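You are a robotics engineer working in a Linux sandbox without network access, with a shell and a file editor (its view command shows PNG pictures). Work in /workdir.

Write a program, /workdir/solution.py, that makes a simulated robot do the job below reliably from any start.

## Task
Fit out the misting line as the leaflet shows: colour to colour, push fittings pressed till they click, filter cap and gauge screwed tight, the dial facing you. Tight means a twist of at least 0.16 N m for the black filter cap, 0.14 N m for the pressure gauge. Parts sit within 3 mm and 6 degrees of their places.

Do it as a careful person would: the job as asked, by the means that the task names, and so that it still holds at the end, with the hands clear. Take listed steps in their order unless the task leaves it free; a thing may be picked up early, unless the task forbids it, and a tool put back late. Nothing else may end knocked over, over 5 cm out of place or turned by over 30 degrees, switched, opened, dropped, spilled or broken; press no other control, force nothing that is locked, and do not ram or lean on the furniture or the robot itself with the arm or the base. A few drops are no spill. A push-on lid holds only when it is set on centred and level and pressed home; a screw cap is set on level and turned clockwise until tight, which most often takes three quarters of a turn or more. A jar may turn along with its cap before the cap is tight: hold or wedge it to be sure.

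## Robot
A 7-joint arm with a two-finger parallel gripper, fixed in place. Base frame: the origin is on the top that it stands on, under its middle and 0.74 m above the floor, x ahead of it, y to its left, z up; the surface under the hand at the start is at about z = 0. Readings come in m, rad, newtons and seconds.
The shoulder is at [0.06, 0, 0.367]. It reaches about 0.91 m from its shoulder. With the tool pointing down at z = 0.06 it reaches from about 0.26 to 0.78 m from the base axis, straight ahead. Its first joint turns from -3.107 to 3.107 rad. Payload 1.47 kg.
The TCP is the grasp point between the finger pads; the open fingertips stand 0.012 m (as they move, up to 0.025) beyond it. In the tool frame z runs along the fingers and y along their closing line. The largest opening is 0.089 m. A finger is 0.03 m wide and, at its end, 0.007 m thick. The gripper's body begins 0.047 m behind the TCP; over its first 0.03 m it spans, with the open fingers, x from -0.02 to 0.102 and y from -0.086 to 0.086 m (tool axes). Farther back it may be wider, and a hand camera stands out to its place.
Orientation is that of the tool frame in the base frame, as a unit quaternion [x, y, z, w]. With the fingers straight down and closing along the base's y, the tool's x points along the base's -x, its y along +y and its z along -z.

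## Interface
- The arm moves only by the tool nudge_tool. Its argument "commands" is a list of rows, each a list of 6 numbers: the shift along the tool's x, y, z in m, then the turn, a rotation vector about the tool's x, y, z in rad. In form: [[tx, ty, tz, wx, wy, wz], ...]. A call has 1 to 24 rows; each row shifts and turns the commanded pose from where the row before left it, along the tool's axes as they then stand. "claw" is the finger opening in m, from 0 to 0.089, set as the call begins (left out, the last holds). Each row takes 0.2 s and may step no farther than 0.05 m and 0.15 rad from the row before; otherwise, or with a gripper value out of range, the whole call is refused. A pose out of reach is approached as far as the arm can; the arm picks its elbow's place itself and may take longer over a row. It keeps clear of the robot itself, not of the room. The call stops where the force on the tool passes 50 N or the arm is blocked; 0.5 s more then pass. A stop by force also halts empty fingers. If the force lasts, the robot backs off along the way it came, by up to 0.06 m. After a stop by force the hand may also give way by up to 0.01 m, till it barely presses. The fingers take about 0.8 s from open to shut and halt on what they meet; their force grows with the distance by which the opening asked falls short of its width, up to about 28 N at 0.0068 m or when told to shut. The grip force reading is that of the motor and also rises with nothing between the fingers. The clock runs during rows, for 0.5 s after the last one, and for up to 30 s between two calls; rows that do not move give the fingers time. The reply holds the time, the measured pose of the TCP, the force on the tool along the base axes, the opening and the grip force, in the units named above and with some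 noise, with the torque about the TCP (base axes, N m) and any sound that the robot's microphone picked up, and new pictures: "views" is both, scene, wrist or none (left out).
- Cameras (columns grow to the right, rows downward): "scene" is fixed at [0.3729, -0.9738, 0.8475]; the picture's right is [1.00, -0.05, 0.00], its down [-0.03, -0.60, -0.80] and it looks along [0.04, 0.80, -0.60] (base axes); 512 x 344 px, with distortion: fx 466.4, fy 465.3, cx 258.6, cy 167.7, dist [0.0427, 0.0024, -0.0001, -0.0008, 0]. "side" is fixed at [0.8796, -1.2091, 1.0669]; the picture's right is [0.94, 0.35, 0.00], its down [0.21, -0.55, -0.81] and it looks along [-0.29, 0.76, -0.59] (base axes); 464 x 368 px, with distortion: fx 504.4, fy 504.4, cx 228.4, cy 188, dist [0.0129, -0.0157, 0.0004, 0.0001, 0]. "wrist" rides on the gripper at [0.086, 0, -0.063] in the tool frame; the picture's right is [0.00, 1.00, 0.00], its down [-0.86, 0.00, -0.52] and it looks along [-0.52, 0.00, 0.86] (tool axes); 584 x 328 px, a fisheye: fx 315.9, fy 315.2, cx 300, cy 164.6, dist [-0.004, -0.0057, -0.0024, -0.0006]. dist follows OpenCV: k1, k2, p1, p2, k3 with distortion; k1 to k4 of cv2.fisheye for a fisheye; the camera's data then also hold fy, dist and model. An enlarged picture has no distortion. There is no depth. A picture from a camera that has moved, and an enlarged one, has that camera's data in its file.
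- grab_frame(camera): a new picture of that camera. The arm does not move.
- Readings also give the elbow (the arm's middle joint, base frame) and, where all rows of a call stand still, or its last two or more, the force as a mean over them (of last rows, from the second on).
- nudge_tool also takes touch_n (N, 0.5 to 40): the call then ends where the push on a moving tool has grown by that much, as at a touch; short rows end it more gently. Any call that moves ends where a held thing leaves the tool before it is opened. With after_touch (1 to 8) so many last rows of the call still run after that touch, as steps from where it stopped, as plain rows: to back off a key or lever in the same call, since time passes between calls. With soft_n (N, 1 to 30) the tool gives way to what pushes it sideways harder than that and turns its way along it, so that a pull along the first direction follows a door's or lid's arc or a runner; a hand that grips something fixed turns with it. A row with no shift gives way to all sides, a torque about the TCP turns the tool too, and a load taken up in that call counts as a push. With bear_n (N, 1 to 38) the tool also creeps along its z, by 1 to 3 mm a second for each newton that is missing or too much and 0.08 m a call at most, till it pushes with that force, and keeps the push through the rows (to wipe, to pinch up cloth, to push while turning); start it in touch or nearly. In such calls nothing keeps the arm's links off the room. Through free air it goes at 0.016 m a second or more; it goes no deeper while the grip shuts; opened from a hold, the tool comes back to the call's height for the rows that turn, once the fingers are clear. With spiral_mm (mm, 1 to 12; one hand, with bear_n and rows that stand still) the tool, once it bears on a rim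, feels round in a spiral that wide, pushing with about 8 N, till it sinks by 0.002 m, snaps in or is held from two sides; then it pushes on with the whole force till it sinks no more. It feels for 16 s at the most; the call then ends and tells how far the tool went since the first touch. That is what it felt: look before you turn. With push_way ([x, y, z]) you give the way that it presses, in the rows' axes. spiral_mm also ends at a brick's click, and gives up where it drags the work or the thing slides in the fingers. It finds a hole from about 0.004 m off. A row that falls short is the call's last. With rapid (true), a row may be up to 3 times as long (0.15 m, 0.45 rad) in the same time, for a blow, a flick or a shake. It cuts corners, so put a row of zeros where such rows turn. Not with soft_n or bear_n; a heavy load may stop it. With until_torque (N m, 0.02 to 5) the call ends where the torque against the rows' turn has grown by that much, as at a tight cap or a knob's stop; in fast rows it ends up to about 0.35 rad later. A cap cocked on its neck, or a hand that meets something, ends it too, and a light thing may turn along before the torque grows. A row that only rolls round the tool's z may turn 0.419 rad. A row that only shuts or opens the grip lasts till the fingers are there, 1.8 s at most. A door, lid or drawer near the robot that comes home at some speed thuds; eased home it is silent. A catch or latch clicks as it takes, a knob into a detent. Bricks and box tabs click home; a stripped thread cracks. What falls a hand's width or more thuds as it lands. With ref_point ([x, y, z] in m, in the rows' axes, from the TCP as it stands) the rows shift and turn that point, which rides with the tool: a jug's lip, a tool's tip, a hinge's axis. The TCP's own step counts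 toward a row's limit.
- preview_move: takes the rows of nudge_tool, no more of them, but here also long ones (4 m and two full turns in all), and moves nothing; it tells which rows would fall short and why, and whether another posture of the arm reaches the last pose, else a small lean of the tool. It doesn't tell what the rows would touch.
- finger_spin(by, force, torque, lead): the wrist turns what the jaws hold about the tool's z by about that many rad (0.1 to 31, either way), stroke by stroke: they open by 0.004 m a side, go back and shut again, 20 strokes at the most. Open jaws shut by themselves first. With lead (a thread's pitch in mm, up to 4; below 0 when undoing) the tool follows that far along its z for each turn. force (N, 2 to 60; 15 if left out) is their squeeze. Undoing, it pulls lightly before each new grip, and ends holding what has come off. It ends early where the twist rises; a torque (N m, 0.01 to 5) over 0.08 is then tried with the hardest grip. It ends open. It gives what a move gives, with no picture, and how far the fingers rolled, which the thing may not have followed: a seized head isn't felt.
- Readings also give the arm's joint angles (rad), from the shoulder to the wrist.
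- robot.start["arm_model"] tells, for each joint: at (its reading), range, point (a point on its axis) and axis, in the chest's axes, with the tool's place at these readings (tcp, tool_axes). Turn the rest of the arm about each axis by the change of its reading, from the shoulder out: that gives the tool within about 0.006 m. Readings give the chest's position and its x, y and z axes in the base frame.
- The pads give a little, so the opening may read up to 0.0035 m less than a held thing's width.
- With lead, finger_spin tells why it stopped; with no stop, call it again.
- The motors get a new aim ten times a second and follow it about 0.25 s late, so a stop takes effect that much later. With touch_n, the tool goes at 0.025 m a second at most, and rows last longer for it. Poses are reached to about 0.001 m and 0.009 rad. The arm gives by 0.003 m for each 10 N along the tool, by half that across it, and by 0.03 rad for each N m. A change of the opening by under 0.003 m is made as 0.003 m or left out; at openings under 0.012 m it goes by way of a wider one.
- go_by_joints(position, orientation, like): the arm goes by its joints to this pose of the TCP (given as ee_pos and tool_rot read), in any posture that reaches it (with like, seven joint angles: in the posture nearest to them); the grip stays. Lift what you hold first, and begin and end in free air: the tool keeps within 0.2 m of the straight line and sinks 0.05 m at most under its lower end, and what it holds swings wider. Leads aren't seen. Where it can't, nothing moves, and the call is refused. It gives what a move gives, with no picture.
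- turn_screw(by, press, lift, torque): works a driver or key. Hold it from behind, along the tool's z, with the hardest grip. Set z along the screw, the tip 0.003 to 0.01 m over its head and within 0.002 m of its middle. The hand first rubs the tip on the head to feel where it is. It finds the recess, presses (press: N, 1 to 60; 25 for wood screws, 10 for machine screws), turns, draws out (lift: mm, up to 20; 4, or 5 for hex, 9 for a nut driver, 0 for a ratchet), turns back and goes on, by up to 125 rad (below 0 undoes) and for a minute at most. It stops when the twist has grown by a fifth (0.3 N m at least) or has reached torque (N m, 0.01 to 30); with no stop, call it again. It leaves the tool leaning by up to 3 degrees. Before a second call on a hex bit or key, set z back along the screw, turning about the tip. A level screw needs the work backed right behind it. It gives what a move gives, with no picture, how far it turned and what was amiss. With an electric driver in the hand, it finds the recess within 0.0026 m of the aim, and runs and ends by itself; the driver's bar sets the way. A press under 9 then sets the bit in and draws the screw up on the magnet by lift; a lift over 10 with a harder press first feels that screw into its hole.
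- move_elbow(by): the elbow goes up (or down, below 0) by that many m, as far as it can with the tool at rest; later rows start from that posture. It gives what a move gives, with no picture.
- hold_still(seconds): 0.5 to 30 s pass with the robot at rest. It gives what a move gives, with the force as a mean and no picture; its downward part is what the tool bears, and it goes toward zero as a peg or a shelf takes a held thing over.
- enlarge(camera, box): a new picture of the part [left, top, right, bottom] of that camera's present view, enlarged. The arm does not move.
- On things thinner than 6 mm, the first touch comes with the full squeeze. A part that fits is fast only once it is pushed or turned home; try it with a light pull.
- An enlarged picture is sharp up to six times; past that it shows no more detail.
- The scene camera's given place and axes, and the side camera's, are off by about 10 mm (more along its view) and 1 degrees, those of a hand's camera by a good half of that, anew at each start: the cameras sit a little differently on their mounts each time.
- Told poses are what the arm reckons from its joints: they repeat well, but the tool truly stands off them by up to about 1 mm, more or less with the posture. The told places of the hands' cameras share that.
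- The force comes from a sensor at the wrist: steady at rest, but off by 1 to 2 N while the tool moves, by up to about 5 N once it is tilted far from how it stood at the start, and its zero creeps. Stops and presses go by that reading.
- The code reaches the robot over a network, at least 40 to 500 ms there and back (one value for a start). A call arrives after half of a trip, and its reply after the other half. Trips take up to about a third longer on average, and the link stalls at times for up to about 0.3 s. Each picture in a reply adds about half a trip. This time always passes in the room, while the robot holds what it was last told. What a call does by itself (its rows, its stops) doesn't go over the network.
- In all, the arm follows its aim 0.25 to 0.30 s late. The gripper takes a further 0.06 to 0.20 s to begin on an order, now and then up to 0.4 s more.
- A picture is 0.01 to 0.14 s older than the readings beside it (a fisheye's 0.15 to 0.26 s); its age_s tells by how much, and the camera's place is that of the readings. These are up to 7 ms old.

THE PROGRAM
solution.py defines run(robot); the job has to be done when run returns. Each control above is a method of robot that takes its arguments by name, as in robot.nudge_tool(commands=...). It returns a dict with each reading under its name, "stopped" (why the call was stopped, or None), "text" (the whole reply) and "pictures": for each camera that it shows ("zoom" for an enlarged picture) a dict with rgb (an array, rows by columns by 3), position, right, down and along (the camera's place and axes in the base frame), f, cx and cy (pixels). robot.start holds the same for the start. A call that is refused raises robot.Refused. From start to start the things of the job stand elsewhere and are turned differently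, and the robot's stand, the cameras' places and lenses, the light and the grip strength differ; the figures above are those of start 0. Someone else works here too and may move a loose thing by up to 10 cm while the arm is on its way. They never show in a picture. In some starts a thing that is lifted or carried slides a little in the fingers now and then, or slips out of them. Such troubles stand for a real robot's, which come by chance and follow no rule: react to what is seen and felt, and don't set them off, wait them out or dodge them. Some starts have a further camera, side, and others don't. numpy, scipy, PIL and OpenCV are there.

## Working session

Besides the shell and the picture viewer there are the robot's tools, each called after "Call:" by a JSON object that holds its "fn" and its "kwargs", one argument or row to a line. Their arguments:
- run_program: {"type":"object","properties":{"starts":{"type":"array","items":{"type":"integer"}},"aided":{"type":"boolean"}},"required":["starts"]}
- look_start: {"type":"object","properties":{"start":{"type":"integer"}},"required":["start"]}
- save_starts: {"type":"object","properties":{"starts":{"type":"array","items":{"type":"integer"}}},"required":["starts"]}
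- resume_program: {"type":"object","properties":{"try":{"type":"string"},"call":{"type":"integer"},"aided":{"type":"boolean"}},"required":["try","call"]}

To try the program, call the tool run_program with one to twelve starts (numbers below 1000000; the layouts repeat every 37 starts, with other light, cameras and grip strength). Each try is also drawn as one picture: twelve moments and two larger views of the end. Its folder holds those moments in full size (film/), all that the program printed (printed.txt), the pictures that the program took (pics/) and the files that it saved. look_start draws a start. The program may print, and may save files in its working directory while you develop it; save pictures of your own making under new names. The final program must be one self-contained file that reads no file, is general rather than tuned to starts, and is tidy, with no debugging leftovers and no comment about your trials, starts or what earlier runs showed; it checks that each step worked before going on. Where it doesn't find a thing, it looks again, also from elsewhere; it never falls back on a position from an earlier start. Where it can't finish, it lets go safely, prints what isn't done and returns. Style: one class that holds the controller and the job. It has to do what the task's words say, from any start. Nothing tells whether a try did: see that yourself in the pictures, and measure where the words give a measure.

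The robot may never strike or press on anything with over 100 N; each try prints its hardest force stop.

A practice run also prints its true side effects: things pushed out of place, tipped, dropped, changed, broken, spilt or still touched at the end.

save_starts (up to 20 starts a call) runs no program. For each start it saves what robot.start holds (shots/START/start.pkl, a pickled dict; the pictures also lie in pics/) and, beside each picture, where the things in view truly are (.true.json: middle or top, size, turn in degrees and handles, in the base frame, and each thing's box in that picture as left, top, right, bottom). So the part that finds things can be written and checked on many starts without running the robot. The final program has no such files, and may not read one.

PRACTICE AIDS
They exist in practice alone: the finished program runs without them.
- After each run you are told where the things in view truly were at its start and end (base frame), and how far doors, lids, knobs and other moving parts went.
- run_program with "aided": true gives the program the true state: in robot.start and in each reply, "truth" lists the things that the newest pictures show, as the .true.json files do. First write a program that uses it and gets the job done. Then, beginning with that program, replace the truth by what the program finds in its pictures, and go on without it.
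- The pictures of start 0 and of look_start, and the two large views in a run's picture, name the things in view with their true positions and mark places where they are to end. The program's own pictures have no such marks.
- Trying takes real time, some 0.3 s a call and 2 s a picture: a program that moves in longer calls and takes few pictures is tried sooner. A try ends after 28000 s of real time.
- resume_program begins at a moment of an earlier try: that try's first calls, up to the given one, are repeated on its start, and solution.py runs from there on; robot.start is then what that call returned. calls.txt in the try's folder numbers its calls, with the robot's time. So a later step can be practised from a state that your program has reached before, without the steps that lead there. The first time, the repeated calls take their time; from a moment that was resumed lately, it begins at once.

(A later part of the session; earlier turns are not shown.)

```bash
cd /workdir && sed -n 420,700p src/g_fitter.py
```

```text
    def fetch(self, name, direct=True):
        """Pick a part up; it is laid over on a free spot if it can't or shouldn't go straight to its place."""
        if name == "gauge" or self.mishaps or self.leans(name):
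            self.examine(name)
        grasps = [SimpleNamespace(**{**vars(grasp), "cost": grasp.cost + self.tried_grasps.count(grasp.family)})
                  for grasp in grasps_of(name)]
        source, target = self.bench_table(name, grasps, twins(name, self.places[name])), self.line_table(name, grasps)
        cost, g = cheapest(grasps, source, target) if direct else (np.inf, None)
        if cost > 6:
            poses = self.layovers(name, target)
            detour, h = cheapest(grasps, source, self.bench_table(name, grasps, poses))
            if g is None and h is None:
                detour, h = cheapest(grasps, source)
            if detour - 3 < cost:
                self.pick(name, grasps[h], source, h)
                return self.put_down(poses)
        if g is not None:
            return self.pick(name, grasps[g], source, g)
        if self.mishaps:
            self.sweep(name)
        raise RuntimeError("there is no room for the fingers")

    def pick_cost(self, name):
        grasps = grasps_of(name)
        return cheapest(grasps, self.bench_table(name, grasps, twins(name, self.places[name])), patience=20)[0]

    def boxed_in(self, name):
        """Whether a loose part will be much harder to get at once the parts before it are fitted."""
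        places, earlier = self.places, itertools.takewhile(lambda other: other != name, PARTS)
        self.places = {**places, **{other: self.seat(other) @ turn(np.pi / 2 * UP) for other in earlier}}
        later = self.pick_cost(name)
        self.places = places
        return later >= 5 and later >= self.pick_cost(name) + 1.5

    def sweep(self, name):
        """Slide a part out into the open with the shut fingertips."""
        things, frame = self.things(name) + STAND, self.places[name]
        frames, ways, cost = sweeps(carry(frame, hull_points(SHAPES[name])[::5]), things)
        if len(frames):
            joints, effort = postures(frames, things, self.joints, HOVER)
            k = np.argmin(cost + effort)
            if np.isfinite(effort[k]):
                self.travel(shift(0, 0, HOVER) @ frames[k], joints[k])
                self.claw(0)
                self.settle(frames[k], MM, touch_n=6)
                self.glide(shift(ways[k]) @ frames[k], touch_n=15)
                self.rise(HOVER, touch_n=8)
                self.lose(name, "it had to be slid out into the open")

    def pick(self, name, grasp, table, g):
        """Take a part with a planned grasp and lift it.

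        A part that can't be made out from over the grasp is taken only once other views have confirmed its place.
        """
        p = table.best(g)[1]
        relative = inverse(self.places[name]) @ table.frames[g, p]
        before, self.last_seen = self.places[name], centre_of(name, self.places[name])
        self.claw(grasp.opening)
        self.travel(shift(0, 0, HOVER) @ table.frames[g, p], table.joints[g, p])
        view = self.scan()
        if not (name in self.places and self.shown(name, view) > 0.4 and self.measure(name)):
            self.places[name], doubted, self.doubted = before, self.doubted, before
            if doubted is None or differ(doubted, like(name, before, doubted), 4 * MM, 0.15):
                raise RuntimeError("it can't be made out from here and needs a look from elsewhere")
        if differ(before, self.places[name], 0.012, 0.25):
            raise RuntimeError("it is not where it was")
        frame = self.places[name] @ relative
        self.tried_grasps.append(grasp.family)
        if hand_gaps(frame[None], grasp.opening, self.things(name))[0] < 0:
            raise RuntimeError("there is no room for the fingers")
        self.settle(shift(0, 0, 0.03) @ frame, MM, touch_n=6)
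        self.settle(frame, 0.5 * MM, touch_n=6)
        self.claw(0)
        del self.places[name]
        if abs(self.opening - grasp.width) > 4 * MM:
            self.claw(grasp.opening)
            raise RuntimeError("the grip has failed")
        self.held = SimpleNamespace(name=name, frame=inverse(relative), width=self.opening, opening=grasp.opening,
                                    misses=0, drift=np.zeros(3))
        if self.rise(0.03, touch_n=15):
            raise RuntimeError("it is caught")
        self.inspect()

    def inspect(self):
        """Measure how the held part sits in the fingers. Returns whether it has shifted much."""
        held, fits = self.held, []
        half = np.hypot(length_of(held.name) / 2, SHAPES[held.name][-1].half[:2].max()) + 0.01
        view = self.zoom(centre_of(held.name, self.tool @ held.frame), half)
        pinch, before = (finger_tip(held.width) - 8 * MM) * UP, held.frame
        for swings, radius in (([0], 3 * MM), (np.arange(-1.5, 1.6, 0.12), 0.015)):
            if view and not any(fit.support > 0.65 for fit in fits):
                guesses = [view.tool @ about(pinch, swing * NORTH) @ before for swing in swings]
                fits.append(best_fit(SHAPES[held.name], guesses, view, self.screens(view), radius, PINCHED, view.tool))
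        fit = max(fits, key=lambda fit: fit.rank, default=None)
        if fit and (fit.merit > 0.5 or fit.support > 0.6):
            held.frame = like(held.name, inverse(view.tool) @ fit.frame, before)
        return differ(before, held.frame, 4 * MM, 0.12)

    def grasp(self):
        held = self.held
        return SimpleNamespace(frame=inverse(held.frame), width=held.width, opening=held.opening, family=0)

    def bring(self, table, hover):
        """Carry the held part to above the best pose of a table. Returns that pose, or None if there is none."""
        p = table.best(0)[1]
        if p is not None:
            self.travel(shift(0, 0, hover) @ table.frames[0, p], table.joints[0, p])
            return table.frames[0, p] @ self.held.frame

    def let_go(self):
        held, self.held = self.held, None
        self.places[held.name] = self.tool @ held.frame
        self.claw(held.opening)
        self.rise(0.04, touch_n=8)

    def put_down(self, poses):
        """Set the held part down gently in the best of poses, or else let go of it just above the bench."""
        held = self.held
        anyhow = [aimed(-UP, heading(angle), poses[0][0][:3, 3]) @ held.frame for angle in spaced(0, 2 * np.pi, 0.6)]
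        anyhow = [(shift(0, 0, -lowest(held.name, frame)) @ frame, 0) for frame in anyhow]
        for choice, height in ((poses, 0), (poses, 5), (poses, 12), (anyhow, 0), (anyhow, 10), (anyhow, 25)):
            raised = [(shift(0, 0, height * MM) @ frame, cost) for frame, cost in choice]
            goal = self.bring(self.bench_table(held.name, [self.grasp()], raised), HOVER)
            if goal is not None:
                if self.inspect():
                    raise RuntimeError("it has shifted in the fingers")
                self.settle(shift(0, 0, 6 * MM) @ goal @ inverse(held.frame), MM, touch_n=5)
                for _ in range(5):
                    if self.rise(-1.5 * MM, touch_n=2):
                        break
                return self.let_go()
        raise RuntimeError("there is no place to put it down")

    def lay_over(self, name):
        self.put_down(self.layovers(name, self.line_table(name, grasps_of(name))))

    def sight_base(self, name):
        """How far the part's base stands from its noted place as the hand now reckons, measured from two sides."""
        base = PARTS[name].base
        shape, frame, others = SHAPES[base], self.places[base], self.things(base)
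        points, spot = carry(frame, hull_points(shape)), top_of(base, frame)
        points = points[points[:, 2] > spot[2] - 0.012][::4]
        options, sights = [], []
        for offset in [np.zeros(3)] + [0.025 * heading(angle) for angle in spaced(0, 2 * np.pi, 0.8)]:
            tool = shift(offset) @ self.tool
            lens, load = self.lens_at(tool), placed(SHAPES[name], tool @ self.held.frame)
            screens = others + load + placed(hand_shape(round(self.held.width / MM)), tool)[:-2]
            shown = in_sight(points, lens.frame[:3, 3], screens) & framed(lens, project(lens, points), 10)
            joints, miss = moved_joints(self.joints, tool[None])
            if not offset.any() or (miss[0] < 1e-3 and self.gaps(joints, self.things())[0] > 6 * MM):
                options.append((shown.mean(), unit(lens.frame[:3, 3] - spot), tool))
        pair = max(itertools.combinations(options, 2), default=options,
                   key=lambda two: np.sqrt(two[0][0] * two[1][0]) * (0.3 + angle_between(two[0][1], two[1][1])))
        for _, _, tool in pair:
            self.settle(tool, 3 * MM)
            view = self.zoom(spot - 5 * MM * UP, shape[0].half[0] + 0.012)
            if view:
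                screens = others + placed(SHAPES[name], view.tool @ self.held.frame) + view.hand
                fit = best_fit(shape, [frame], view, screens, 4 * MM, UPRIGHT, np.eye(4))
                if fit.merit > 0.5:
                    frame, sights = fit.frame, sights + [(view, screens)]
        if len(sights) > 1:
            frame, _ = refine(shape, frame, sights, UPRIGHT)
        return top_of(base, frame) - spot

    def present(self, name):
        """Hold the part true just over its base. Returns False if the grip doesn't allow that."""
        part, held = PARTS[name], self.held
        goal = self.bring(self.line_table(name, [self.grasp()], 2.5 * MM), part.travel - part.rest + 0.018)
        if goal is None:
            return False
        held.drift = self.sight_base(name)
        entry = pose(goal[:3, :3], self.seat(name, part.travel)[:3, 3] + held.drift)
        for height, look in ((18, False), (11, True), (7, True), (4, False), (1.5, False)):
            if look and self.inspect():
                raise RuntimeError("it has shifted in the fingers")
            self.approach(shift(0, 0, height * MM) @ entry @ inverse(held.frame), held.frame[:3, 3], touch_n=5)
        return True

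    # ------------------------------------------------------------ fitting

    def proud(self, name):
        """How far a part, held or standing on its base, is above its seat."""
        frame = shift(-self.held.drift) @ self.tool @ self.held.frame if self.held else self.places[name]
        return frame[2, 3] - self.seat(name)[2, 3]

    def tare(self):
        """Note what the wrist reads with no load."""
        self.nudge([STILL] * 2)
        self.idle = self.wrench

    def push(self, most, depth):
        """Push straight down until a click, a force of most or that depth; then ease off.

        The hand gives way sideways so that a part can centre itself, but steers back when a tall stack leans over.
        """
        clicks, deepest, free = self.clicks, self.tool[2, 3] - depth, 3
        axis, steered = self.tool[:2, 3], np.zeros(2)
        for _ in range(60):
            force = (self.wrench - self.idle)[:3]
            if force[2] > most or self.clicks > clicks or self.tool[2, 3] < deepest + MM:
                break
            if force[2] < 6:
                axis, steered = self.tool[:2, 3], np.zeros(2)
            free = free + 1 if np.linalg.norm(force) < 1.2 else 0
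            if free > 3:
                self.rise(deepest - self.tool[2, 3], pace=1.5 * MM, touch_n=2)
                free = 0
            else:
                sideways = 0.15 * force[:2] + 0.6 * (axis - self.tool[:2, 3]) / MM
                steered = np.zeros(2) if self.step(np.r_[sideways, -1]) else steered + sideways
        height = self.tool[2, 3]
        self.ease(np.r_[-0.6 * steered, 0])
        return height

    def ease(self, millimetres=0):
        """Give way until the hand barely pushes or pulls, and shift it by that much besides."""
        self.nudge([STILL] * 2)
        self.step((self.wrench - self.idle)[:3] * [0.15, 0.15, 0.28] + millimetres)

    def step(self, millimetres):
        """Shift the hand's aim along the base axes and wait for a steady force. Returns why it stopped, if it did."""
        return self.nudge([np.r_[MM * millimetres @ self.tool[:3, :3], 0, 0, 0], STILL, STILL])

    def set_in(self, name):
        """Start the held part on its base and let go of it. After two misses it is put down for a new grip.

        It counts as started once it has clicked, has sunk far enough or withstands a light pull.
        """
        part, held = PARTS[name], self.held
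        if held.misses > 1 or not self.present(name):
            self.lay_over(name)
            raise RuntimeError("it needs a new grip")
        held.misses, self.clicks = held.misses + 1, 0
        deep = part.rest + 2.5 * MM
        started = part.travel - 3.2 * MM if part.snaps else deep
        self.tare()
        self.push(7, self.proud(name) + 3 * MM)
        if self.proud(name) > started + 1.2 * MM * part.snaps:
            self.nudge([STILL] * 3, bear_n=9, spiral_mm=2, push_way=floats(-self.tool[2, :3]))
            self.ease()
        for force, enough in ((19, deep), (27, started)):
            if part.snaps and not self.clicks and self.proud(name) > enough:
                self.push(force, self.proud(name) - part.rest + MM)
                self.inspect()
        proud, upright = self.proud(name), (self.tool @ held.frame)[2, 2] > 0.985
        if not self.clicks and not (upright and -2.5 * MM < proud < started):
            if not self.rise(part.travel + 0.015, touch_n=10):
                raise RuntimeError("it doesn't go in")
            self.ease()
            proud = np.clip(proud, 0, part.travel)
        self.let_go()
        self.note_seated(name, proud)
        self.fitted.append(name)

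    def found_on_base(self, name):
        """Look whether a lost part has ended up on its base, and note it if so."""
        seat = self.seat(name, PARTS[name].rest)
        if self.look_at(top_of(name, seat), 0.24, 0.6):
            view = self.zoom(centre_of(name, seat), length_of(name) / 2 + 0.015)
            fit = best_fit(SHAPES[name], [guess for guess, _ in spun(seat)], view, self.screens(view), 6 * MM,
                           STANDING, np.eye(4))
            if fit.merit > 0.6:
                self.places[name] = fit.frame
                self.note_seated(name, self.proud(name))
                self.fitted.append(name)
        return name in self.fitted

    def note_seated(self, name, proud):
        self.places[name] = aimed(UP, self.places[name][:3, 0], self.seat(name, proud)[:3, 3])

    def over(self, name, height, x_axis, lean):
        """The pose of the hand on a part's axis, at a height over its seat.

        A hand that leans towards its camera is raised by as much as the corners of its fingertips dip.
        """
        dip = 13 * MM * np.sin(lean) + finger_tip(0) * (np.cos(lean) - 1)
        return aimed(-UP, x_axis, self.seat(name, height + dip)[:3, 3]) @ turn(-lean * NORTH)

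    def turning_ranges(self, name, joints):
```

```bash
cd /workdir && sed -n 700,990p src/g_fitter.py
```

```text
    def turning_ranges(self, name, joints):
        """For each row of joint angles, how far the open hand turns freely round a part: back and clockwise.

        The arm shares a turn out among its joints, so the posture is followed step by step.
        """
        things, rows = self.things(name, PARTS[name].base), np.repeat(joints, 2, 0)
        frames, steps, rooms = tool_frames(rows), np.tile([-0.15, 0.15], len(joints)), []
        for _ in range(40):
            rooms.append(np.min([hand_gaps(frames, WIDE[name], things + STAND[:1], 2 * MM),
                                 hand_gaps(frames, WIDE[name], STAND[1:] + POST, 0.03) - 0.02,
                                 arm_gaps(rows, things) - 0.01, 0.1 * (joint_margins(rows).min(1) - 0.12)], axis=0))
            frames = np.array([about(frame[:3, 3], -step * UP) @ frame for frame, step in zip(frames, steps)])
            rows = solve_joints(frames, rows, 2, 0)[0]
        free = np.logical_and.accumulate((np.array(rooms[1:]) > 0) | (np.diff(rooms, axis=0) > 0))
        return (steps * free.sum(0)).reshape(-1, 2)

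    def turning_range(self, name):
        """The same from where the hand is, and well within what the robot says that its joints allow."""
        back, on = self.turning_ranges(name, self.joints[None])[0]
        return np.array([min(max(back, self.allowed[1] + 0.3), 0), max(min(on, self.allowed[0] - 0.3), 0)])

    def hover(self, name, height, opening, angles, costs=0):
        """Bring the hand over a part on its base, turned to the best of angles; an open hand needs room to turn.

        Close by the robot's own column the hand leans away from it.
        """
        leans = np.repeat([0, 0.6 * (name != "gauge")], len(angles))
        frames = np.array([self.over(name, height, heading(angle), lean)
                           for angle, lean in zip(np.tile(angles, 2), leans)])
        things = self.things(name, PARTS[name].base)
        joints, cost = postures(frames, things, self.joints, 0.04)
        gaps = hand_gaps(frames, opening, things + STAND, 0.03)
        cost += np.where(gaps > 0, 3 * ramp(gaps, 0.03, 0) + np.resize(costs, len(leans)) + 4 * leans, np.inf)
        if np.isinf(cost.min()):
            raise RuntimeError("the hand can't get over it")
        if opening:
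            usable, ranges = np.isfinite(cost), self.turning_ranges(name, joints[np.isfinite(cost)])
            cost[usable] += 4 * ramp(np.ptp(ranges, axis=1), 4, 1) ** 2 + 2 * ramp(abs(ranges).min(1), 0.4, 0)
        best = cost.argmin()
        self.lean = leans[best]
        self.travel(shift(0, 0, 0.04) @ frames[best], joints[best])
        self.claw(opening)
        self.settle(frames[best], touch_n=6)

    def press(self, name, most):
        """Press on a part with the shut fingertips, and note how high it stands then."""
        home, gap = length_of(name) + finger_tip(0), max(self.proud(name), 0) + 4 * MM
        self.hover(name, home + gap, 0, spaced(0, 2 * np.pi, 0.4))
        self.tare()
        proud = self.push(most, gap + 6 * MM) - self.over(name, home, EAST, self.lean)[2, 3]
        self.note_seated(name, proud)
        self.rise(0.02)
        if proud < -4 * MM:
            self.lose(name, "it has come off its base")

    def grip_height(self, name):
        return np.clip(self.proud(name), 0, PARTS[name].rest) + middle_of(name)[2] + 0.015

    def grip(self, name):
        """Shut the fingers on the cap or the gauge from above."""
        self.settle(self.over(name, self.grip_height(name), self.tool[:3, 0], self.lean), touch_n=6)
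        self.tare()
        self.claw(0)
        if self.opening < 0.014:
            self.lose(name, "it has come off its base")

    def turn_rows(self, angle, pace, lead=0.0):
        """Rows that turn the hand clockwise from above by an angle, by pace each, and sink by lead each turn."""
        count, down = int(abs(angle) / pace) + 1, turn(self.lean * NORTH)[:3, 2]
        return [np.r_[down * lead / (2 * np.pi), down] * angle / count] * count

    def regrip(self, name, way):
        """Open the fingers, wind back and grip again for a stroke clockwise (way 1) or the other way (way -1).

        The gauge's rim is gripped only to bring its faces within reach.
        """
        first, last = way * self.turning_range(name)[::way]
        if name == "gauge":
            lead = (way * (bearing(self.tool[:3, 0]) - bearing(self.places[name][:3, 1])) - first) % np.pi
            if last - first - lead > 0.4 or lead < np.pi / 2:
                first += lead
            else:
                first += lead - np.pi / 2
                last = min(last, first + np.pi - lead + 0.2)
        if last - first < 0.15:
            raise RuntimeError("the hand has no room to turn")
        self.claw(WIDE[name])
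        self.nudge(self.turn_rows(way * first, 0.14 if self.lean else 0.4) + [STILL])
        self.grip(name)
        self.stroke = min(last - first, abs(self.turning_range(name)[::way][1]))

    def roll(self, name, angle, lead, **options):
        """Turn the gripped part slowly along its thread. Returns why the turn was stopped, if it was."""
        before = self.tool
        stopped = self.nudge(self.turn_rows(angle, 0.1, lead) + [STILL] * 2, **options)
        turned = wrap(bearing(before[:3, 0]) - bearing(self.tool[:3, 0]))
        self.places[name] = self.places[name] @ screw(-turned * np.r_[lead / (2 * np.pi) * UP, UP])
        self.stroke = 0 if self.short else self.stroke - abs(turned)
        return stopped

    def askew(self):
        """By how much the gauge has to turn clockwise for its dial to face the front."""
        return wrap(bearing(self.places["gauge"][:3, 0]) - bearing(self.line[:3, 1]))

    def sight_dial(self):
        """Hover over the gauge with the camera on its face or back, and note which way it is turned."""
        slants = np.tile([0, -0.25, 0.25, -0.5, 0.5], 2)
        for _ in range(3):
            frame = self.places["gauge"]
            angles = bearing(frame[:3, 0]) + np.repeat([0, np.pi], 5) + slants
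            self.hover("gauge", self.grip_height("gauge"), WIDE["gauge"], angles, 8 * abs(slants))
            view = self.zoom(carry(frame, middle_of("gauge")), 0.036)
            fit = best_fit(SHAPES["gauge"], [guess for guess, _ in spun(frame)], view, self.screens(view, "gauge"),
                           3 * MM, STANDING, np.eye(4))
            found = fit.frame if fit.merit > 0.4 else frame
            back = found[:3, 0] * np.sign(found[:3, 0] @ self.tool[:3, 0])
            self.places["gauge"] = aimed(UP, -back if dial_marks(view, found) > 0.04 else back, frame[:3, 3])
            if abs(back @ frame[:3, 0]) > 0.9:
                return

    def loosen(self, name):
        """Grip a started part and turn it back, pulling lightly, until its thread lets it be lifted a little."""
        self.regrip(name, -1)
        for count in range(1, 50):
            if not self.rise(4 * MM, touch_n=6):
                return self.note_seated(name, PARTS[name].rest)
            if self.stroke < 0.1:
                self.regrip(name, -1)
            self.step(1.2 * UP)
            self.roll(name, -min(0.2 * count, self.stroke, 2), PARTS[name].lead, until_torque=0.2)
        raise RuntimeError("its thread doesn't let go")

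    def restart(self, name):
        """Press the lifted part down until its thread catches, and go on to a first stroke with the same grip."""
        self.tare()
        self.push(7, 0.012)
        self.stroke = min(self.turning_range(name)[1], np.pi / 2)

    def face_dial(self):
        """The gauge comes tight as it stood when its thread caught, so lift it, turn it to the front and set it in."""
        for _ in range(7):
            self.loosen("gauge")
            error = wrap(bearing(self.tool[:3, 0]) - bearing(self.places["gauge"][:3, 0]))
            self.places["gauge"] = self.places["gauge"] @ turn(wrap(4 * error) / 4 * UP)
            for _ in range(4):
                low, high = self.turning_range("gauge")
                angle = self.askew() - self.dial_allowance
                if abs(angle) < 0.02 or (angle < 0 or angle > high + 0.1) and low > -0.05:
                    break
                self.roll("gauge", np.clip(angle - 2 * np.pi * (angle > high + 0.1), max(low, -2), 2), 0)
            self.restart("gauge")
            if abs(self.askew() - self.dial_allowance) < 0.03:
                return
        raise RuntimeError("the dial can't be turned to the front")

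    def screw_in(self, name):
        """Screw a started part in, stroke by stroke, and tighten it in small steps. A second go begins afresh."""
        if name == "gauge":
            self.sight_dial()
        else:
            self.hover(name, self.grip_height(name), WIDE[name], spaced(0, 2 * np.pi, 0.53))
        try:
            self.stroke = 0
            if name == "gauge":
                self.face_dial()
            elif self.wound:
                self.loosen(name)
                self.restart(name)
            self.wound, torque, careful, snug = False, 0, 0, 0
            for _ in range(250):
                if torque > TIGHT or snug > 25 or self.proud(name) < -3 * PARTS[name].lead:
                    break
                if self.stroke < 0.1:
                    self.regrip(name, 1)
                if careful > 0:
                    stopped = self.roll(name, 0.04 if torque < 0.2 else 0.015, PARTS[name].lead)
                else:
                    stopped = self.roll(name, min(self.stroke, 2), PARTS[name].lead, until_torque=0.1)
                torque = (self.wrench - self.idle)[5]
                careful, snug = 4 if stopped or torque > 0.06 else careful - 1, snug + (torque > 0.2)
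            self.wound = True
            if torque < 0.2:
                raise RuntimeError("it doesn't come tight")
        finally:
            self.claw(WIDE[name])
            self.rise(0.04)

    def fasten(self, name):
        """Make a started part fast, and check that it is home."""
        part = PARTS[name]
        if part.lead:
            self.screw_in(name)
        self.press(name, 44 if part.snaps and not self.clicks else 6)
        if self.proud(name) > 2.2 * MM or (part.snaps and not self.clicks):
            raise RuntimeError("it isn't home")
        self.note_seated(name, 0)
        if name == "gauge":
            self.sight_dial()
            if abs(self.askew()) > 0.08:
                self.dial_allowance -= self.askew() * (abs(self.askew()) < 0.25)
                raise RuntimeError("its dial doesn't face the front")

    def advance(self, name):
        """Take a part one stage nearer to its place. Returns True once it is fast."""
        if name in self.fitted:
            self.fasten(name)
            return True
        if self.held:
            self.set_in(name)
        else:
            self.fetch(name)

    def set_aside(self, name):
        """Take a part one stage out of a nook that the work would close. Returns True once it lies free."""
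        if self.held:
            self.lay_over(name)
        elif self.boxed_in(name):
            self.fetch(name, direct=False)
        else:
            return True

    def persist(self, stage, name, patience):
        """Repeat a stage until it is through, or too many mishaps have come. A lost part is looked for."""
        self.last_seen, self.doubted, self.mishaps, self.tried_grasps, self.wound = None, None, 0, [], False
        for _ in range(4 * patience):
            try:
                if self.held or name in self.places:
                    if stage(name):
                        return True
                elif not self.search([name], self.last_seen) and not self.found_on_base(name):
                    raise RuntimeError("it is not to be seen")
            except (RuntimeError, self.robot.Refused) as mishap:
                print(f"{name}: {mishap}")
                self.mishaps += 1
                if self.mishaps >= patience:
                    break
        self.withdraw()
        return False

    def take_stock(self):
        """Find the line, calibrate the camera on it and look for the parts. Returns whether the line was found."""
        for _ in range(3):
            try:
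                self.survey()
                self.calibrate()
            except (RuntimeError, self.robot.Refused) as mishap:
                print(mishap)
                continue
            self.search(list(PARTS))
            self.unseen = []
            return True
        return False

    def withdraw(self):
        """Put down whatever is held and lift the hand clear."""
        with suppress(RuntimeError, self.robot.Refused):
            if self.held:
                name = self.held.name
                self.put_down([twin for rest in self.resting_places(name) for twin in twins(name, rest)])
        with suppress(RuntimeError, self.robot.Refused):
            if self.held:
                self.rise(-self.tool[2, 3], pace=2 * MM, touch_n=3)
                self.let_go()
            self.rise(0.1, touch_n=10)

    def work(self):
        """Fit the parts in their order, and say how far that went."""
        left = list(PARTS)
        try:
            if self.take_stock():
                for name in left[1:]:
                    if name in self.places:
                        self.persist(self.set_aside, name, 4)
                while left and self.persist(self.advance, left[0], 12):
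                    left.pop(0)
        except Exception as fault:
            print(f"Stopped by a fault: {fault!r}")
        print("Not fitted: " + ", ".join(left) if left else "The misting line is fitted out.")
        self.withdraw()


def run(robot):
    Fitter(robot).work()
```

```bash
cd /workdir && cat src/e_robot.py src/f_grasps.py
```

```text
# ---------------------------------------------------------------- the robot

FULL_OPENING = 0.089
JOINT_POINTS = np.array([[60, 0, 367], [60, 0, 367], [60, 0, 660], [112.5, 0, 660], [35, 0, 1002.5], [35, 0, 1002.5],
                         [-41, 0, 1099.5], [-41, 0, 1249.3]]) * MM
JOINT_RANGES = np.array([[-3.05, 3.05], [-2.02, 2.05], [-3.05, 3.05], [-0.05, 3.15], [-3.05, 3.05], [-1.65, 3.1],
                         [-3.05, 3.05]])
# Balls round the links of the upright arm: the joint that carries it, middle and radius in mm.
ARM_BALLS = np.array([
    (1, 60, 0, 367, 68), (1, 60, 80, 367, 60), (1, 60, 70, 450, 62), (1, 60, 0, 510, 56), (2, 70, 0, 590, 56),
    (2, 112, 0, 660, 60), (3, 112, -70, 660, 55), (3, 55, -60, 710, 55), (3, 35, -5, 780, 52), (4, 35, 0, 840, 48),
    (4, 35, -25, 895, 48), (4, 35, -45, 950, 46), (4, 35, -60, 1002, 46), (5, 35, 25, 1002, 52), (5, -41, 0, 970, 46),
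    (5, -5, 0, 1005, 48), (5, -41, 0, 1040, 44), (6, -41, 0, 1085, 44)])
HAND_BALLS = np.array([(0, 0, -110, 52), (0, 0, -55, 52), (0, 0, 0, 35), (92, 0, -76, 24)])
STAND = [block((-125, -125, 0), (142, 215, 100)), lathe([(100, 0, "any"), (100, 66, "any"), (430, 66, "any"),
                                                         (430, 0, "any")], shift(0.06, 0, 0), 20)]
POST = [block((-125, 145, 100), (-65, 205, 1000), step=100)]
MOUNT = pose(np.c_[[0, 1, 0], [-0.8556, 0, -0.5177], [-0.5177, 0, 0.8556]], (0.0855, 0, -0.063))


def knuckle_swing(opening):
    return np.arcsin((35.465 - (88.9 - opening / MM) / 2) / 55)


def finger_tip(opening):
    """How far the fingertips stand beyond the TCP."""
    return (55 * np.cos(knuckle_swing(opening)) - 30) * MM


@lru_cache(None)
def hand_shape(opening_mm):
    """The hand in the tool frame; the finger ends come first."""
    half, tip = opening_mm / 2, finger_tip(opening_mm * MM) / MM
    swing = knuckle_swing(opening_mm * MM)
    shape = [block((-15.5, s * half, tip - 21), (15.5, s * (half + 7), tip), step=4) for s in (1, -1)]
    for s in (1, -1):
        knuckle = shift(0, s * 0.035, -0.091) @ turn(-s * swing * EAST)
        shape += [block((-15.5, s * half, tip - 40), (15.5, s * (half + 14), tip - 21), step=6),
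                  block((-16, s * half, tip - 55), (16, s * (half + 22), tip - 39), step=7),
                  block((-16, s * (half + 5), tip - 69), (16, s * (half + 33), tip - 52), step=8),
                  block((-7, s * -6, 0), (7, s * 24, 48), frame=knuckle)]
    return shape + [
        block((-24, -53, -80), (24, 53, -47)), block((-32, -53, -115), (32, 53, -80), step=14),
        block((-39, -50, -150), (39, 50, -115), step=14), block((-61, -22, -130), (-36, 22, -73), step=14),
        block((-14, -14, -30), (14, 14, 0), frame=MOUNT), block((-7, 0, -28), (7, 85, -12), frame=MOUNT)]


@lru_cache(None)
def hand_points(opening_mm):
    """Points on the hand, and the margin that each keeps for the coarseness of the model."""
    ends, rest = hull_points(hand_shape(opening_mm)[:2]), hull_points(hand_shape(opening_mm)[2:])
    return np.vstack([ends, rest]), np.r_[np.zeros(len(ends)), 4 * MM * ramp(rest[:, 2], 0, -0.06)]


def hand_gaps(frames, opening, obstacles, reach=0.015):
    """How far the hand, at each of frames, keeps off the obstacles."""
    points, margins = hand_points(round(opening / MM))
    return (distance(obstacles, carry_each(frames, points), reach + 4 * MM) - margins).min(1)


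def link_frames(joints):
    """For rows of joint angles: the turn and the joint point of every link, then those of the tool."""
    rot, point = np.tile(np.eye(3), (len(joints), 1, 1)), np.tile(JOINT_POINTS[0], (len(joints), 1))
    rots, points = [], []
    for j, angle in enumerate(joints.T[..., None]):
        a, b = ((0, 1), (2, 0))[j % 2]
        cos, sin, first, second, rot = np.cos(angle), np.sin(angle), rot[..., a], rot[..., b], rot.copy()
        rot[..., a], rot[..., b] = cos * first + sin * second, cos * second - sin * first
        rots.append(rot)
        points.append(point)
        point = point + rot @ (JOINT_POINTS[j + 1] - JOINT_POINTS[j])
    return np.stack(rots + [rot * [-1, -1, 1]], 1), np.stack(points + [point], 1)


def tool_frames(joints):
    rots, points = link_frames(np.atleast_2d(joints))
    frames = np.tile(np.eye(4), (len(rots), 1, 1))
    frames[:, :3, :3], frames[:, :3, 3] = rots[:, -1], points[:, -1]
    return frames


def jacobians(rots, points):
    axes = np.stack([rots[:, j, :, 2 - j % 2] for j in range(7)], 1)
    return np.concatenate([np.cross(axes, points[:, -1:] - points[:, :-1]), axes], 2).transpose(0, 2, 1)


def arm_balls(rots, points):
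    link = ARM_BALLS[:, 0]
    return points[:, link] + np.einsum("nbij,bj->nbi", rots[:, link], ARM_BALLS[:, 1:4] * MM - JOINT_POINTS[link])


def solve_joints(frames, joints, rounds=30, relax=1.0):
    """Joint angles that bring the tool to frames, starting from joints, and what each misses by."""
    joints, scale = np.array(joints, float), np.repeat([1, 0.3], 3)
    for left in range(rounds, -1, -1):
        rots, points = link_frames(joints)
        spin = Rotation.from_matrix(frames[:, :3, :3] @ rots[:, -1].transpose(0, 2, 1)).as_rotvec()
        error = np.c_[frames[:, :3, 3] - points[:, -1], spin] * scale
        if not left:
            return joints, np.linalg.norm(error, axis=1)
        jacobian = jacobians(rots, points) * scale[:, None]
        drift = np.clip(joints, *(JOINT_RANGES.T + [[0.4], [-0.4]])) - joints
        drift[:, 2] -= 0.1 * joints[:, 2]
        drift *= 0.5 * relax * (left > 6)
        push = np.linalg.solve(jacobian @ jacobian.transpose(0, 2, 1) + 1e-4 * np.eye(6),
                               error[..., None] - jacobian @ drift[..., None])
        step = drift + (jacobian.transpose(0, 2, 1) @ push)[..., 0]
        joints += step / np.maximum(1, 2 * abs(step).max(1, keepdims=True))
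        if relax:
            joints[:, ::2] = wrap(joints[:, ::2])
        joints[:, 1::2] = np.clip(joints[:, 1::2], *JOINT_RANGES[1::2].T)


def moved_joints(joints, frames):
    """Joint angles at frames that lie near the tool's pose at joints, without a change of posture."""
    return solve_joints(frames, np.broadcast_to(joints, (len(frames), 7)), 12, 0)


def arm_gaps(joints, obstacles):
    """How far the arm's links keep off the obstacles, the bench, the robot's stand and the robot itself."""
    rots, points = link_frames(joints)
    balls, radii = arm_balls(rots, points), ARM_BALLS[:, 4] * MM
    hand = HAND_BALLS[:, :3] * MM @ rots[:, -1].transpose(0, 2, 1) + points[:, -1:]
    room = np.minimum(distance(obstacles + STAND, balls[:, 8:], 0.12), balls[:, 8:, 2]) - radii[8:]
    post = distance(POST, balls, 0.12) - radii - 0.015
    wrist = np.linalg.norm(balls[:, 11:, None] - balls[:, None, :5], axis=3) - radii[11:, None] - radii[:5]
    folded = np.linalg.norm(hand[:, :, None] - balls[:, None, :12], axis=3) - HAND_BALLS[:, 3:] * MM - radii[:12]
    return np.min([gaps.reshape(len(joints), -1).min(1) for gaps in (room, post, wrist, folded)], axis=0)


def joint_margins(joints):
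    """How far the joints are from their limits; the elbow may come a little nearer than the others."""
    return np.minimum(joints - JOINT_RANGES[:, 0], JOINT_RANGES[:, 1] - joints) + [0, 0, 0, 0.04, 0, 0, 0]


def strain(joints, obstacles):
    """The cost of postures: near joint limits, stretched out, twisted or close to something."""
    margins, gaps = joint_margins(joints), arm_gaps(joints, obstacles)
    cost = (ramp(margins, 0.5, 0.1).sum(1) + 1.5 * ramp(gaps, 0.05, 0.01) + ramp(joints[:, 3], 0.8, 0.3)
            + ramp(joints[:, 1], -0.7, -1.3) + 0.15 * abs(joints[:, 2]) + 0.1 * abs(joints[:, 4]))
    return np.where((margins.min(1) > 0.12) & (gaps > 0.01) & (joints[:, 3] > 0.3), cost, np.inf)


def postures(frames, obstacles, now, hover=0.0):
    """The best joint angles for each of frames and their cost, infinite if none allow the tool to rise by hover."""
    seeds = np.array([(-0.7 * swing, 0.2, swing, 1.9, roll, 1, 0)
                      for swing in (-0.8, 0, 0.8) for roll in (-1.5, 0, 1.5, 3)]
                     + [(1.85 * side, -0.5, -1.55 * side, 2.8, 2.2 * side, -0.6, 0) for side in (1, -1)])
    wrists = carry_each(frames, -0.25 * UP[None])[:, 0]
    seeds = seeds + np.arctan2(wrists[:, 1], wrists[:, 0] - JOINT_POINTS[0, 0])[:, None, None] * np.eye(7)[0]
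    seeds = np.concatenate([seeds, np.broadcast_to(now, (len(frames), 1, 7))], 1)
    targets = np.repeat(frames, seeds.shape[1], 0)
    joints, miss = solve_joints(targets, seeds.reshape(-1, 7))
    cost = np.where(miss < 1e-3, strain(joints, obstacles) + 0.1 * abs(joints - now).sum(1), np.inf)
    usable = np.flatnonzero(np.isfinite(cost))
    if hover and len(usable):
        above, miss = solve_joints(shift(0, 0, hover) @ targets[usable], joints[usable], 6, 0)
        cost[usable[(miss > 1e-3) | np.isinf(strain(above, obstacles))]] = np.inf
    best = cost.reshape(len(frames), -1).argmin(1) + np.arange(len(frames)) * seeds.shape[1]
    return joints[best], cost[best]


# ---------------------------------------------------------------- grasps

PITCHES = np.radians(np.arange(-165, 181, 15))
BENCH = [block((-2000, -2000, -100), (2000, 2000, 0), step=2000)]


def pinches(name):
    """Ways to pinch a part: closing direction, middle and half length of the line of touch, width, cost."""
    ways = []
    for low, high, radius, cost in PARTS[name].bands:
        touch = 8 * EAST if low == high else (high - low) / 2 * UP
        ways.append((NORTH, (low + high) / 2 * UP * MM, touch * MM, 2 * radius * MM, cost))
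    if name == "gauge":
        ways += [(np.array([0, np.cos(a), np.sin(a)]), middle_of(name), 8 * MM * EAST, 44 * MM, 0.5)
                 for a in (-0.8, -0.4, 0.4, 0.8)]
    if length_of(name) < 0.072:
        ways.append((UP, length_of(name) / 2 * UP, 4 * MM * EAST, length_of(name), 0.8))
    return ways


@lru_cache(None)
def grasps_of(name):
    """Tool poses in the part's frame at which the pads hold it and the hand touches it nowhere else."""
    found = []
    for way, (closing, middle, touch, width, cost) in enumerate(pinches(name)):
        tip, line = finger_tip(width), middle + np.linspace(-1, 1, 17)[:, None] * touch
        points, margins = hand_points(round(width / MM))
        for index, pitch in enumerate(PITCHES):
            base = pose(pos=middle) @ turn(pitch * closing) @ pose(np.c_[-EAST, closing, np.cross(closing, EAST)])
            for side, depth in itertools.product((0, -4, 4, -8, 8, -11, 11), (3, 4.5, 6, 8, 10, 13)):
                frame = base @ shift(side * MM, 0, depth * MM - tip)
                local = carry(inverse(frame), line)
                inside = np.minimum(15 * MM - abs(local[:, 0]), tip - local[:, 2])
                held = np.mean(inside > 1.5 * MM) * 2 * np.linalg.norm(touch)
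                if held > 5 * MM and inside.max() > 3.5 * MM and (
                        distance(SHAPES[name], carry(frame, points), 5 * MM) - margins).min() > -0.7 * MM:
                    price = cost + ramp(held, 0.013, 0.004) + 0.6 * ramp(inside.mean(), 0.008, 0.001) + 0.01 * abs(side)
                    found += [SimpleNamespace(frame=frame, width=width, opening=min(width + slack, FULL_OPENING),
                                              cost=price + extra, family=way * len(PITCHES) + index)
                              for slack, extra in ((14 * MM, 0), (7 * MM, 0.5), (4 * MM, 1.3))]
    return sorted(found, key=lambda grasp: grasp.cost)


def like(name, frame, other):
    """A part's pose, turned about the part's own axis to match another one if that makes no difference."""
    return frame if name == "gauge" else aimed(frame[:3, 2], other[:3, 0], frame[:3, 3])


def spun(frame):
    """A pose turned every way about its axis, at no cost."""
    return [(frame @ turn(roll * UP), 0) for roll in np.arange(24) * np.pi / 12]


def twins(name, frame):
    """Poses in which a resting part looks the same, each with the cost of gripping it that way."""
    axis = frame[:3, 2]
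    if name == "gauge":
        return [(frame @ turn(roll * UP), 0) for roll in (0, np.pi)]
    if abs(axis[2]) > 0.7:
        return spun(frame)
    return [(aimed(axis, UP, frame[:3, 3]) @ turn((roll + lean) * UP), 2 * abs(lean))
            for roll in (0, np.pi) for lean in (0, -0.25, 0.25, -0.5, 0.5)]


def stances(name, grasps, poses, obstacles, supports, now, hover):
    """What each grasp costs at each of a part's poses, which come with costs of their own.

    The table holds lower bounds from the arm's postures. Its function best(g) also weighs how close
    the hand comes to things, and gives the least cost of grasp g and the index of that pose.
    """
    frames = np.array([frame for frame, _ in poses]) @ np.array([grasp.frame for grasp in grasps])[:, None]
    corners = np.array([[(x, side * (grasp.width / 2 + 7 * MM), finger_tip(grasp.width))
                         for x in (-15.5 * MM, 15.5 * MM) for side in (1, -1)] for grasp in grasps])
    low = np.einsum("gpj,gcj->gpc", frames[:, :, 2, :3], corners).min(2) + frames[:, :, 2, 3]
    usable = (low > 1.3 * MM) & (frames[:, :, 2, 3] - 0.15 * frames[:, :, 2, 2] > 0.06) & (frames[:, :, 2, 2] < 0.15)
    bounds, joints = np.full(usable.shape, np.inf), np.zeros(usable.shape + (7,))
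    rows, columns = np.nonzero(usable)
    if len(rows):
        families = np.array([grasp.family for grasp in grasps])
        _, first, group = np.unique(families[rows] * len(poses) + columns, return_index=True, return_inverse=True)
        samples = frames[rows[first], columns[first]]
        angles, cost = postures(samples, obstacles, now, hover)
        cost += 0.6 * np.arccos(np.clip(-samples[:, 2, 2], -1, 1)) ** 2 + 0.3 * ramp(samples[:, 2, 0], 0, -1)
        bounds[rows, columns], joints[rows, columns] = cost[group], angles[group]
        bounds += [cost for _, cost in poses]

    @lru_cache(None)
    def best(g):
        least = (np.inf, None)
        for p in np.argsort(bounds[g]):
            if bounds[g, p] >= least[0] - 0.1:
                break
            cost = bounds[g, p] + crowding(frames[g, p], grasps[g], obstacles + STAND, supports,
                                           placed(SHAPES[name], poses[p][0]))
            least = (cost, p) if cost < least[0] else least
        return least

    return SimpleNamespace(bounds=bounds, frames=frames, joints=joints, best=best)


def crowding(frame, grasp, obstacles, supports, own):
    """The cost of how close the hand comes to obstacles as it comes down to frame and shuts.

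    The supports of the part, and its own solids, may be passed closely.
    """
    frames = np.array([shift(0, 0, height) @ frame for height in (0, 0.008, 0.02, 0.035)])
    if min(hand_gaps(frames[:1], opening, supports, 2 * MM)[0] for opening in (grasp.opening, grasp.width)) < 1.2 * MM:
        return np.inf
    gap = min(hand_gaps(frames[:1], grasp.width, obstacles)[0], hand_gaps(frames, grasp.opening, obstacles).min())
    if gap < MM or hand_gaps(frames[1:], grasp.opening, own, 2 * MM).min() < 0:
        return np.inf
    return 0.5 * ramp(gap, 0.015, 0.005) + 1.5 * ramp(gap, 0.005, 0.001)


def cheapest(grasps, *tables, patience=150):
    """The grasp that costs least over the tables, as far as patience goes after the first: its cost and index."""
    bounds = np.array([grasp.cost for grasp in grasps]) + sum(table.bounds.min(1) for table in tables)
    least = (np.inf, None)
    for g in np.argsort(bounds):
        patience -= least[1] is not None
        if bounds[g] >= least[0] - 0.1 or patience < 0:
            break
        cost = grasps[g].cost
        for table in tables:
            cost += table.best(g)[0] if cost < least[0] else 0
        least = (cost, g) if cost < least[0] else least
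    return least


def sweeps(body, obstacles):
    """Ways to slide the points of body into the open with the shut fingertips: tool poses, strokes and costs."""
    tips, middle, found = hull_points(hand_shape(0)[:2]), (body.min(0) + body.max(0)) / 2 * [1, 1, 0], []
    leans = [0 * UP] + [lean * heading(side) for lean in (0.4, 0.8) for side in spaced(0, 2 * np.pi, 1.1)]
    heights = (body[:, 2].min() + 2.5 * MM, max(body[:, 2].max() - 0.012, BOARD[0].bounds[1, 2] + 1.5 * MM))
    for angle in spaced(0, 2 * np.pi, 0.4):
        ahead = heading(angle)
        room = distance(obstacles, body + np.linspace(0.005, 0.06, 12)[:, None, None] * ahead, 0.04).min(1)
        for height, lean, quarter in itertools.product(heights, leans, range(4)) if room.min() > -1.5 * MM else ():
            frame = aimed(lean - UP, heading(angle + quarter * np.pi / 2))
            points = carry(frame, tips)
            low = points[points[:, 2] < points[:, 2].min() + 6 * MM]
            foot = np.r_[low[:, :2].mean(0), low[:, 2].min()]
            back = ((body[body[:, 2] > height] - middle) @ ahead).min() - ((low - foot) @ ahead).max() - 3 * MM
            frame = shift(middle + back * ahead + height * UP - foot) @ frame
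            moves = [0 * UP, 0.02 * UP, 0.03 * ahead, 0.06 * ahead]
            gap = hand_gaps(np.array([shift(move) @ frame for move in moves]), 0, obstacles).min()
            if gap > MM and np.ptp(low[low[:, 2] < foot[2] + 2 * MM], axis=0).max() > 0.01:
                cost = 6 * ramp(room[-1], 0.04, 0) + ramp(gap, 0.008, 0) + np.linalg.norm(lean) + 100 * height
                found.append((frame, 0.06 * ahead, cost))
    return [np.array([option[k] for option in found]) for k in range(3)]
```

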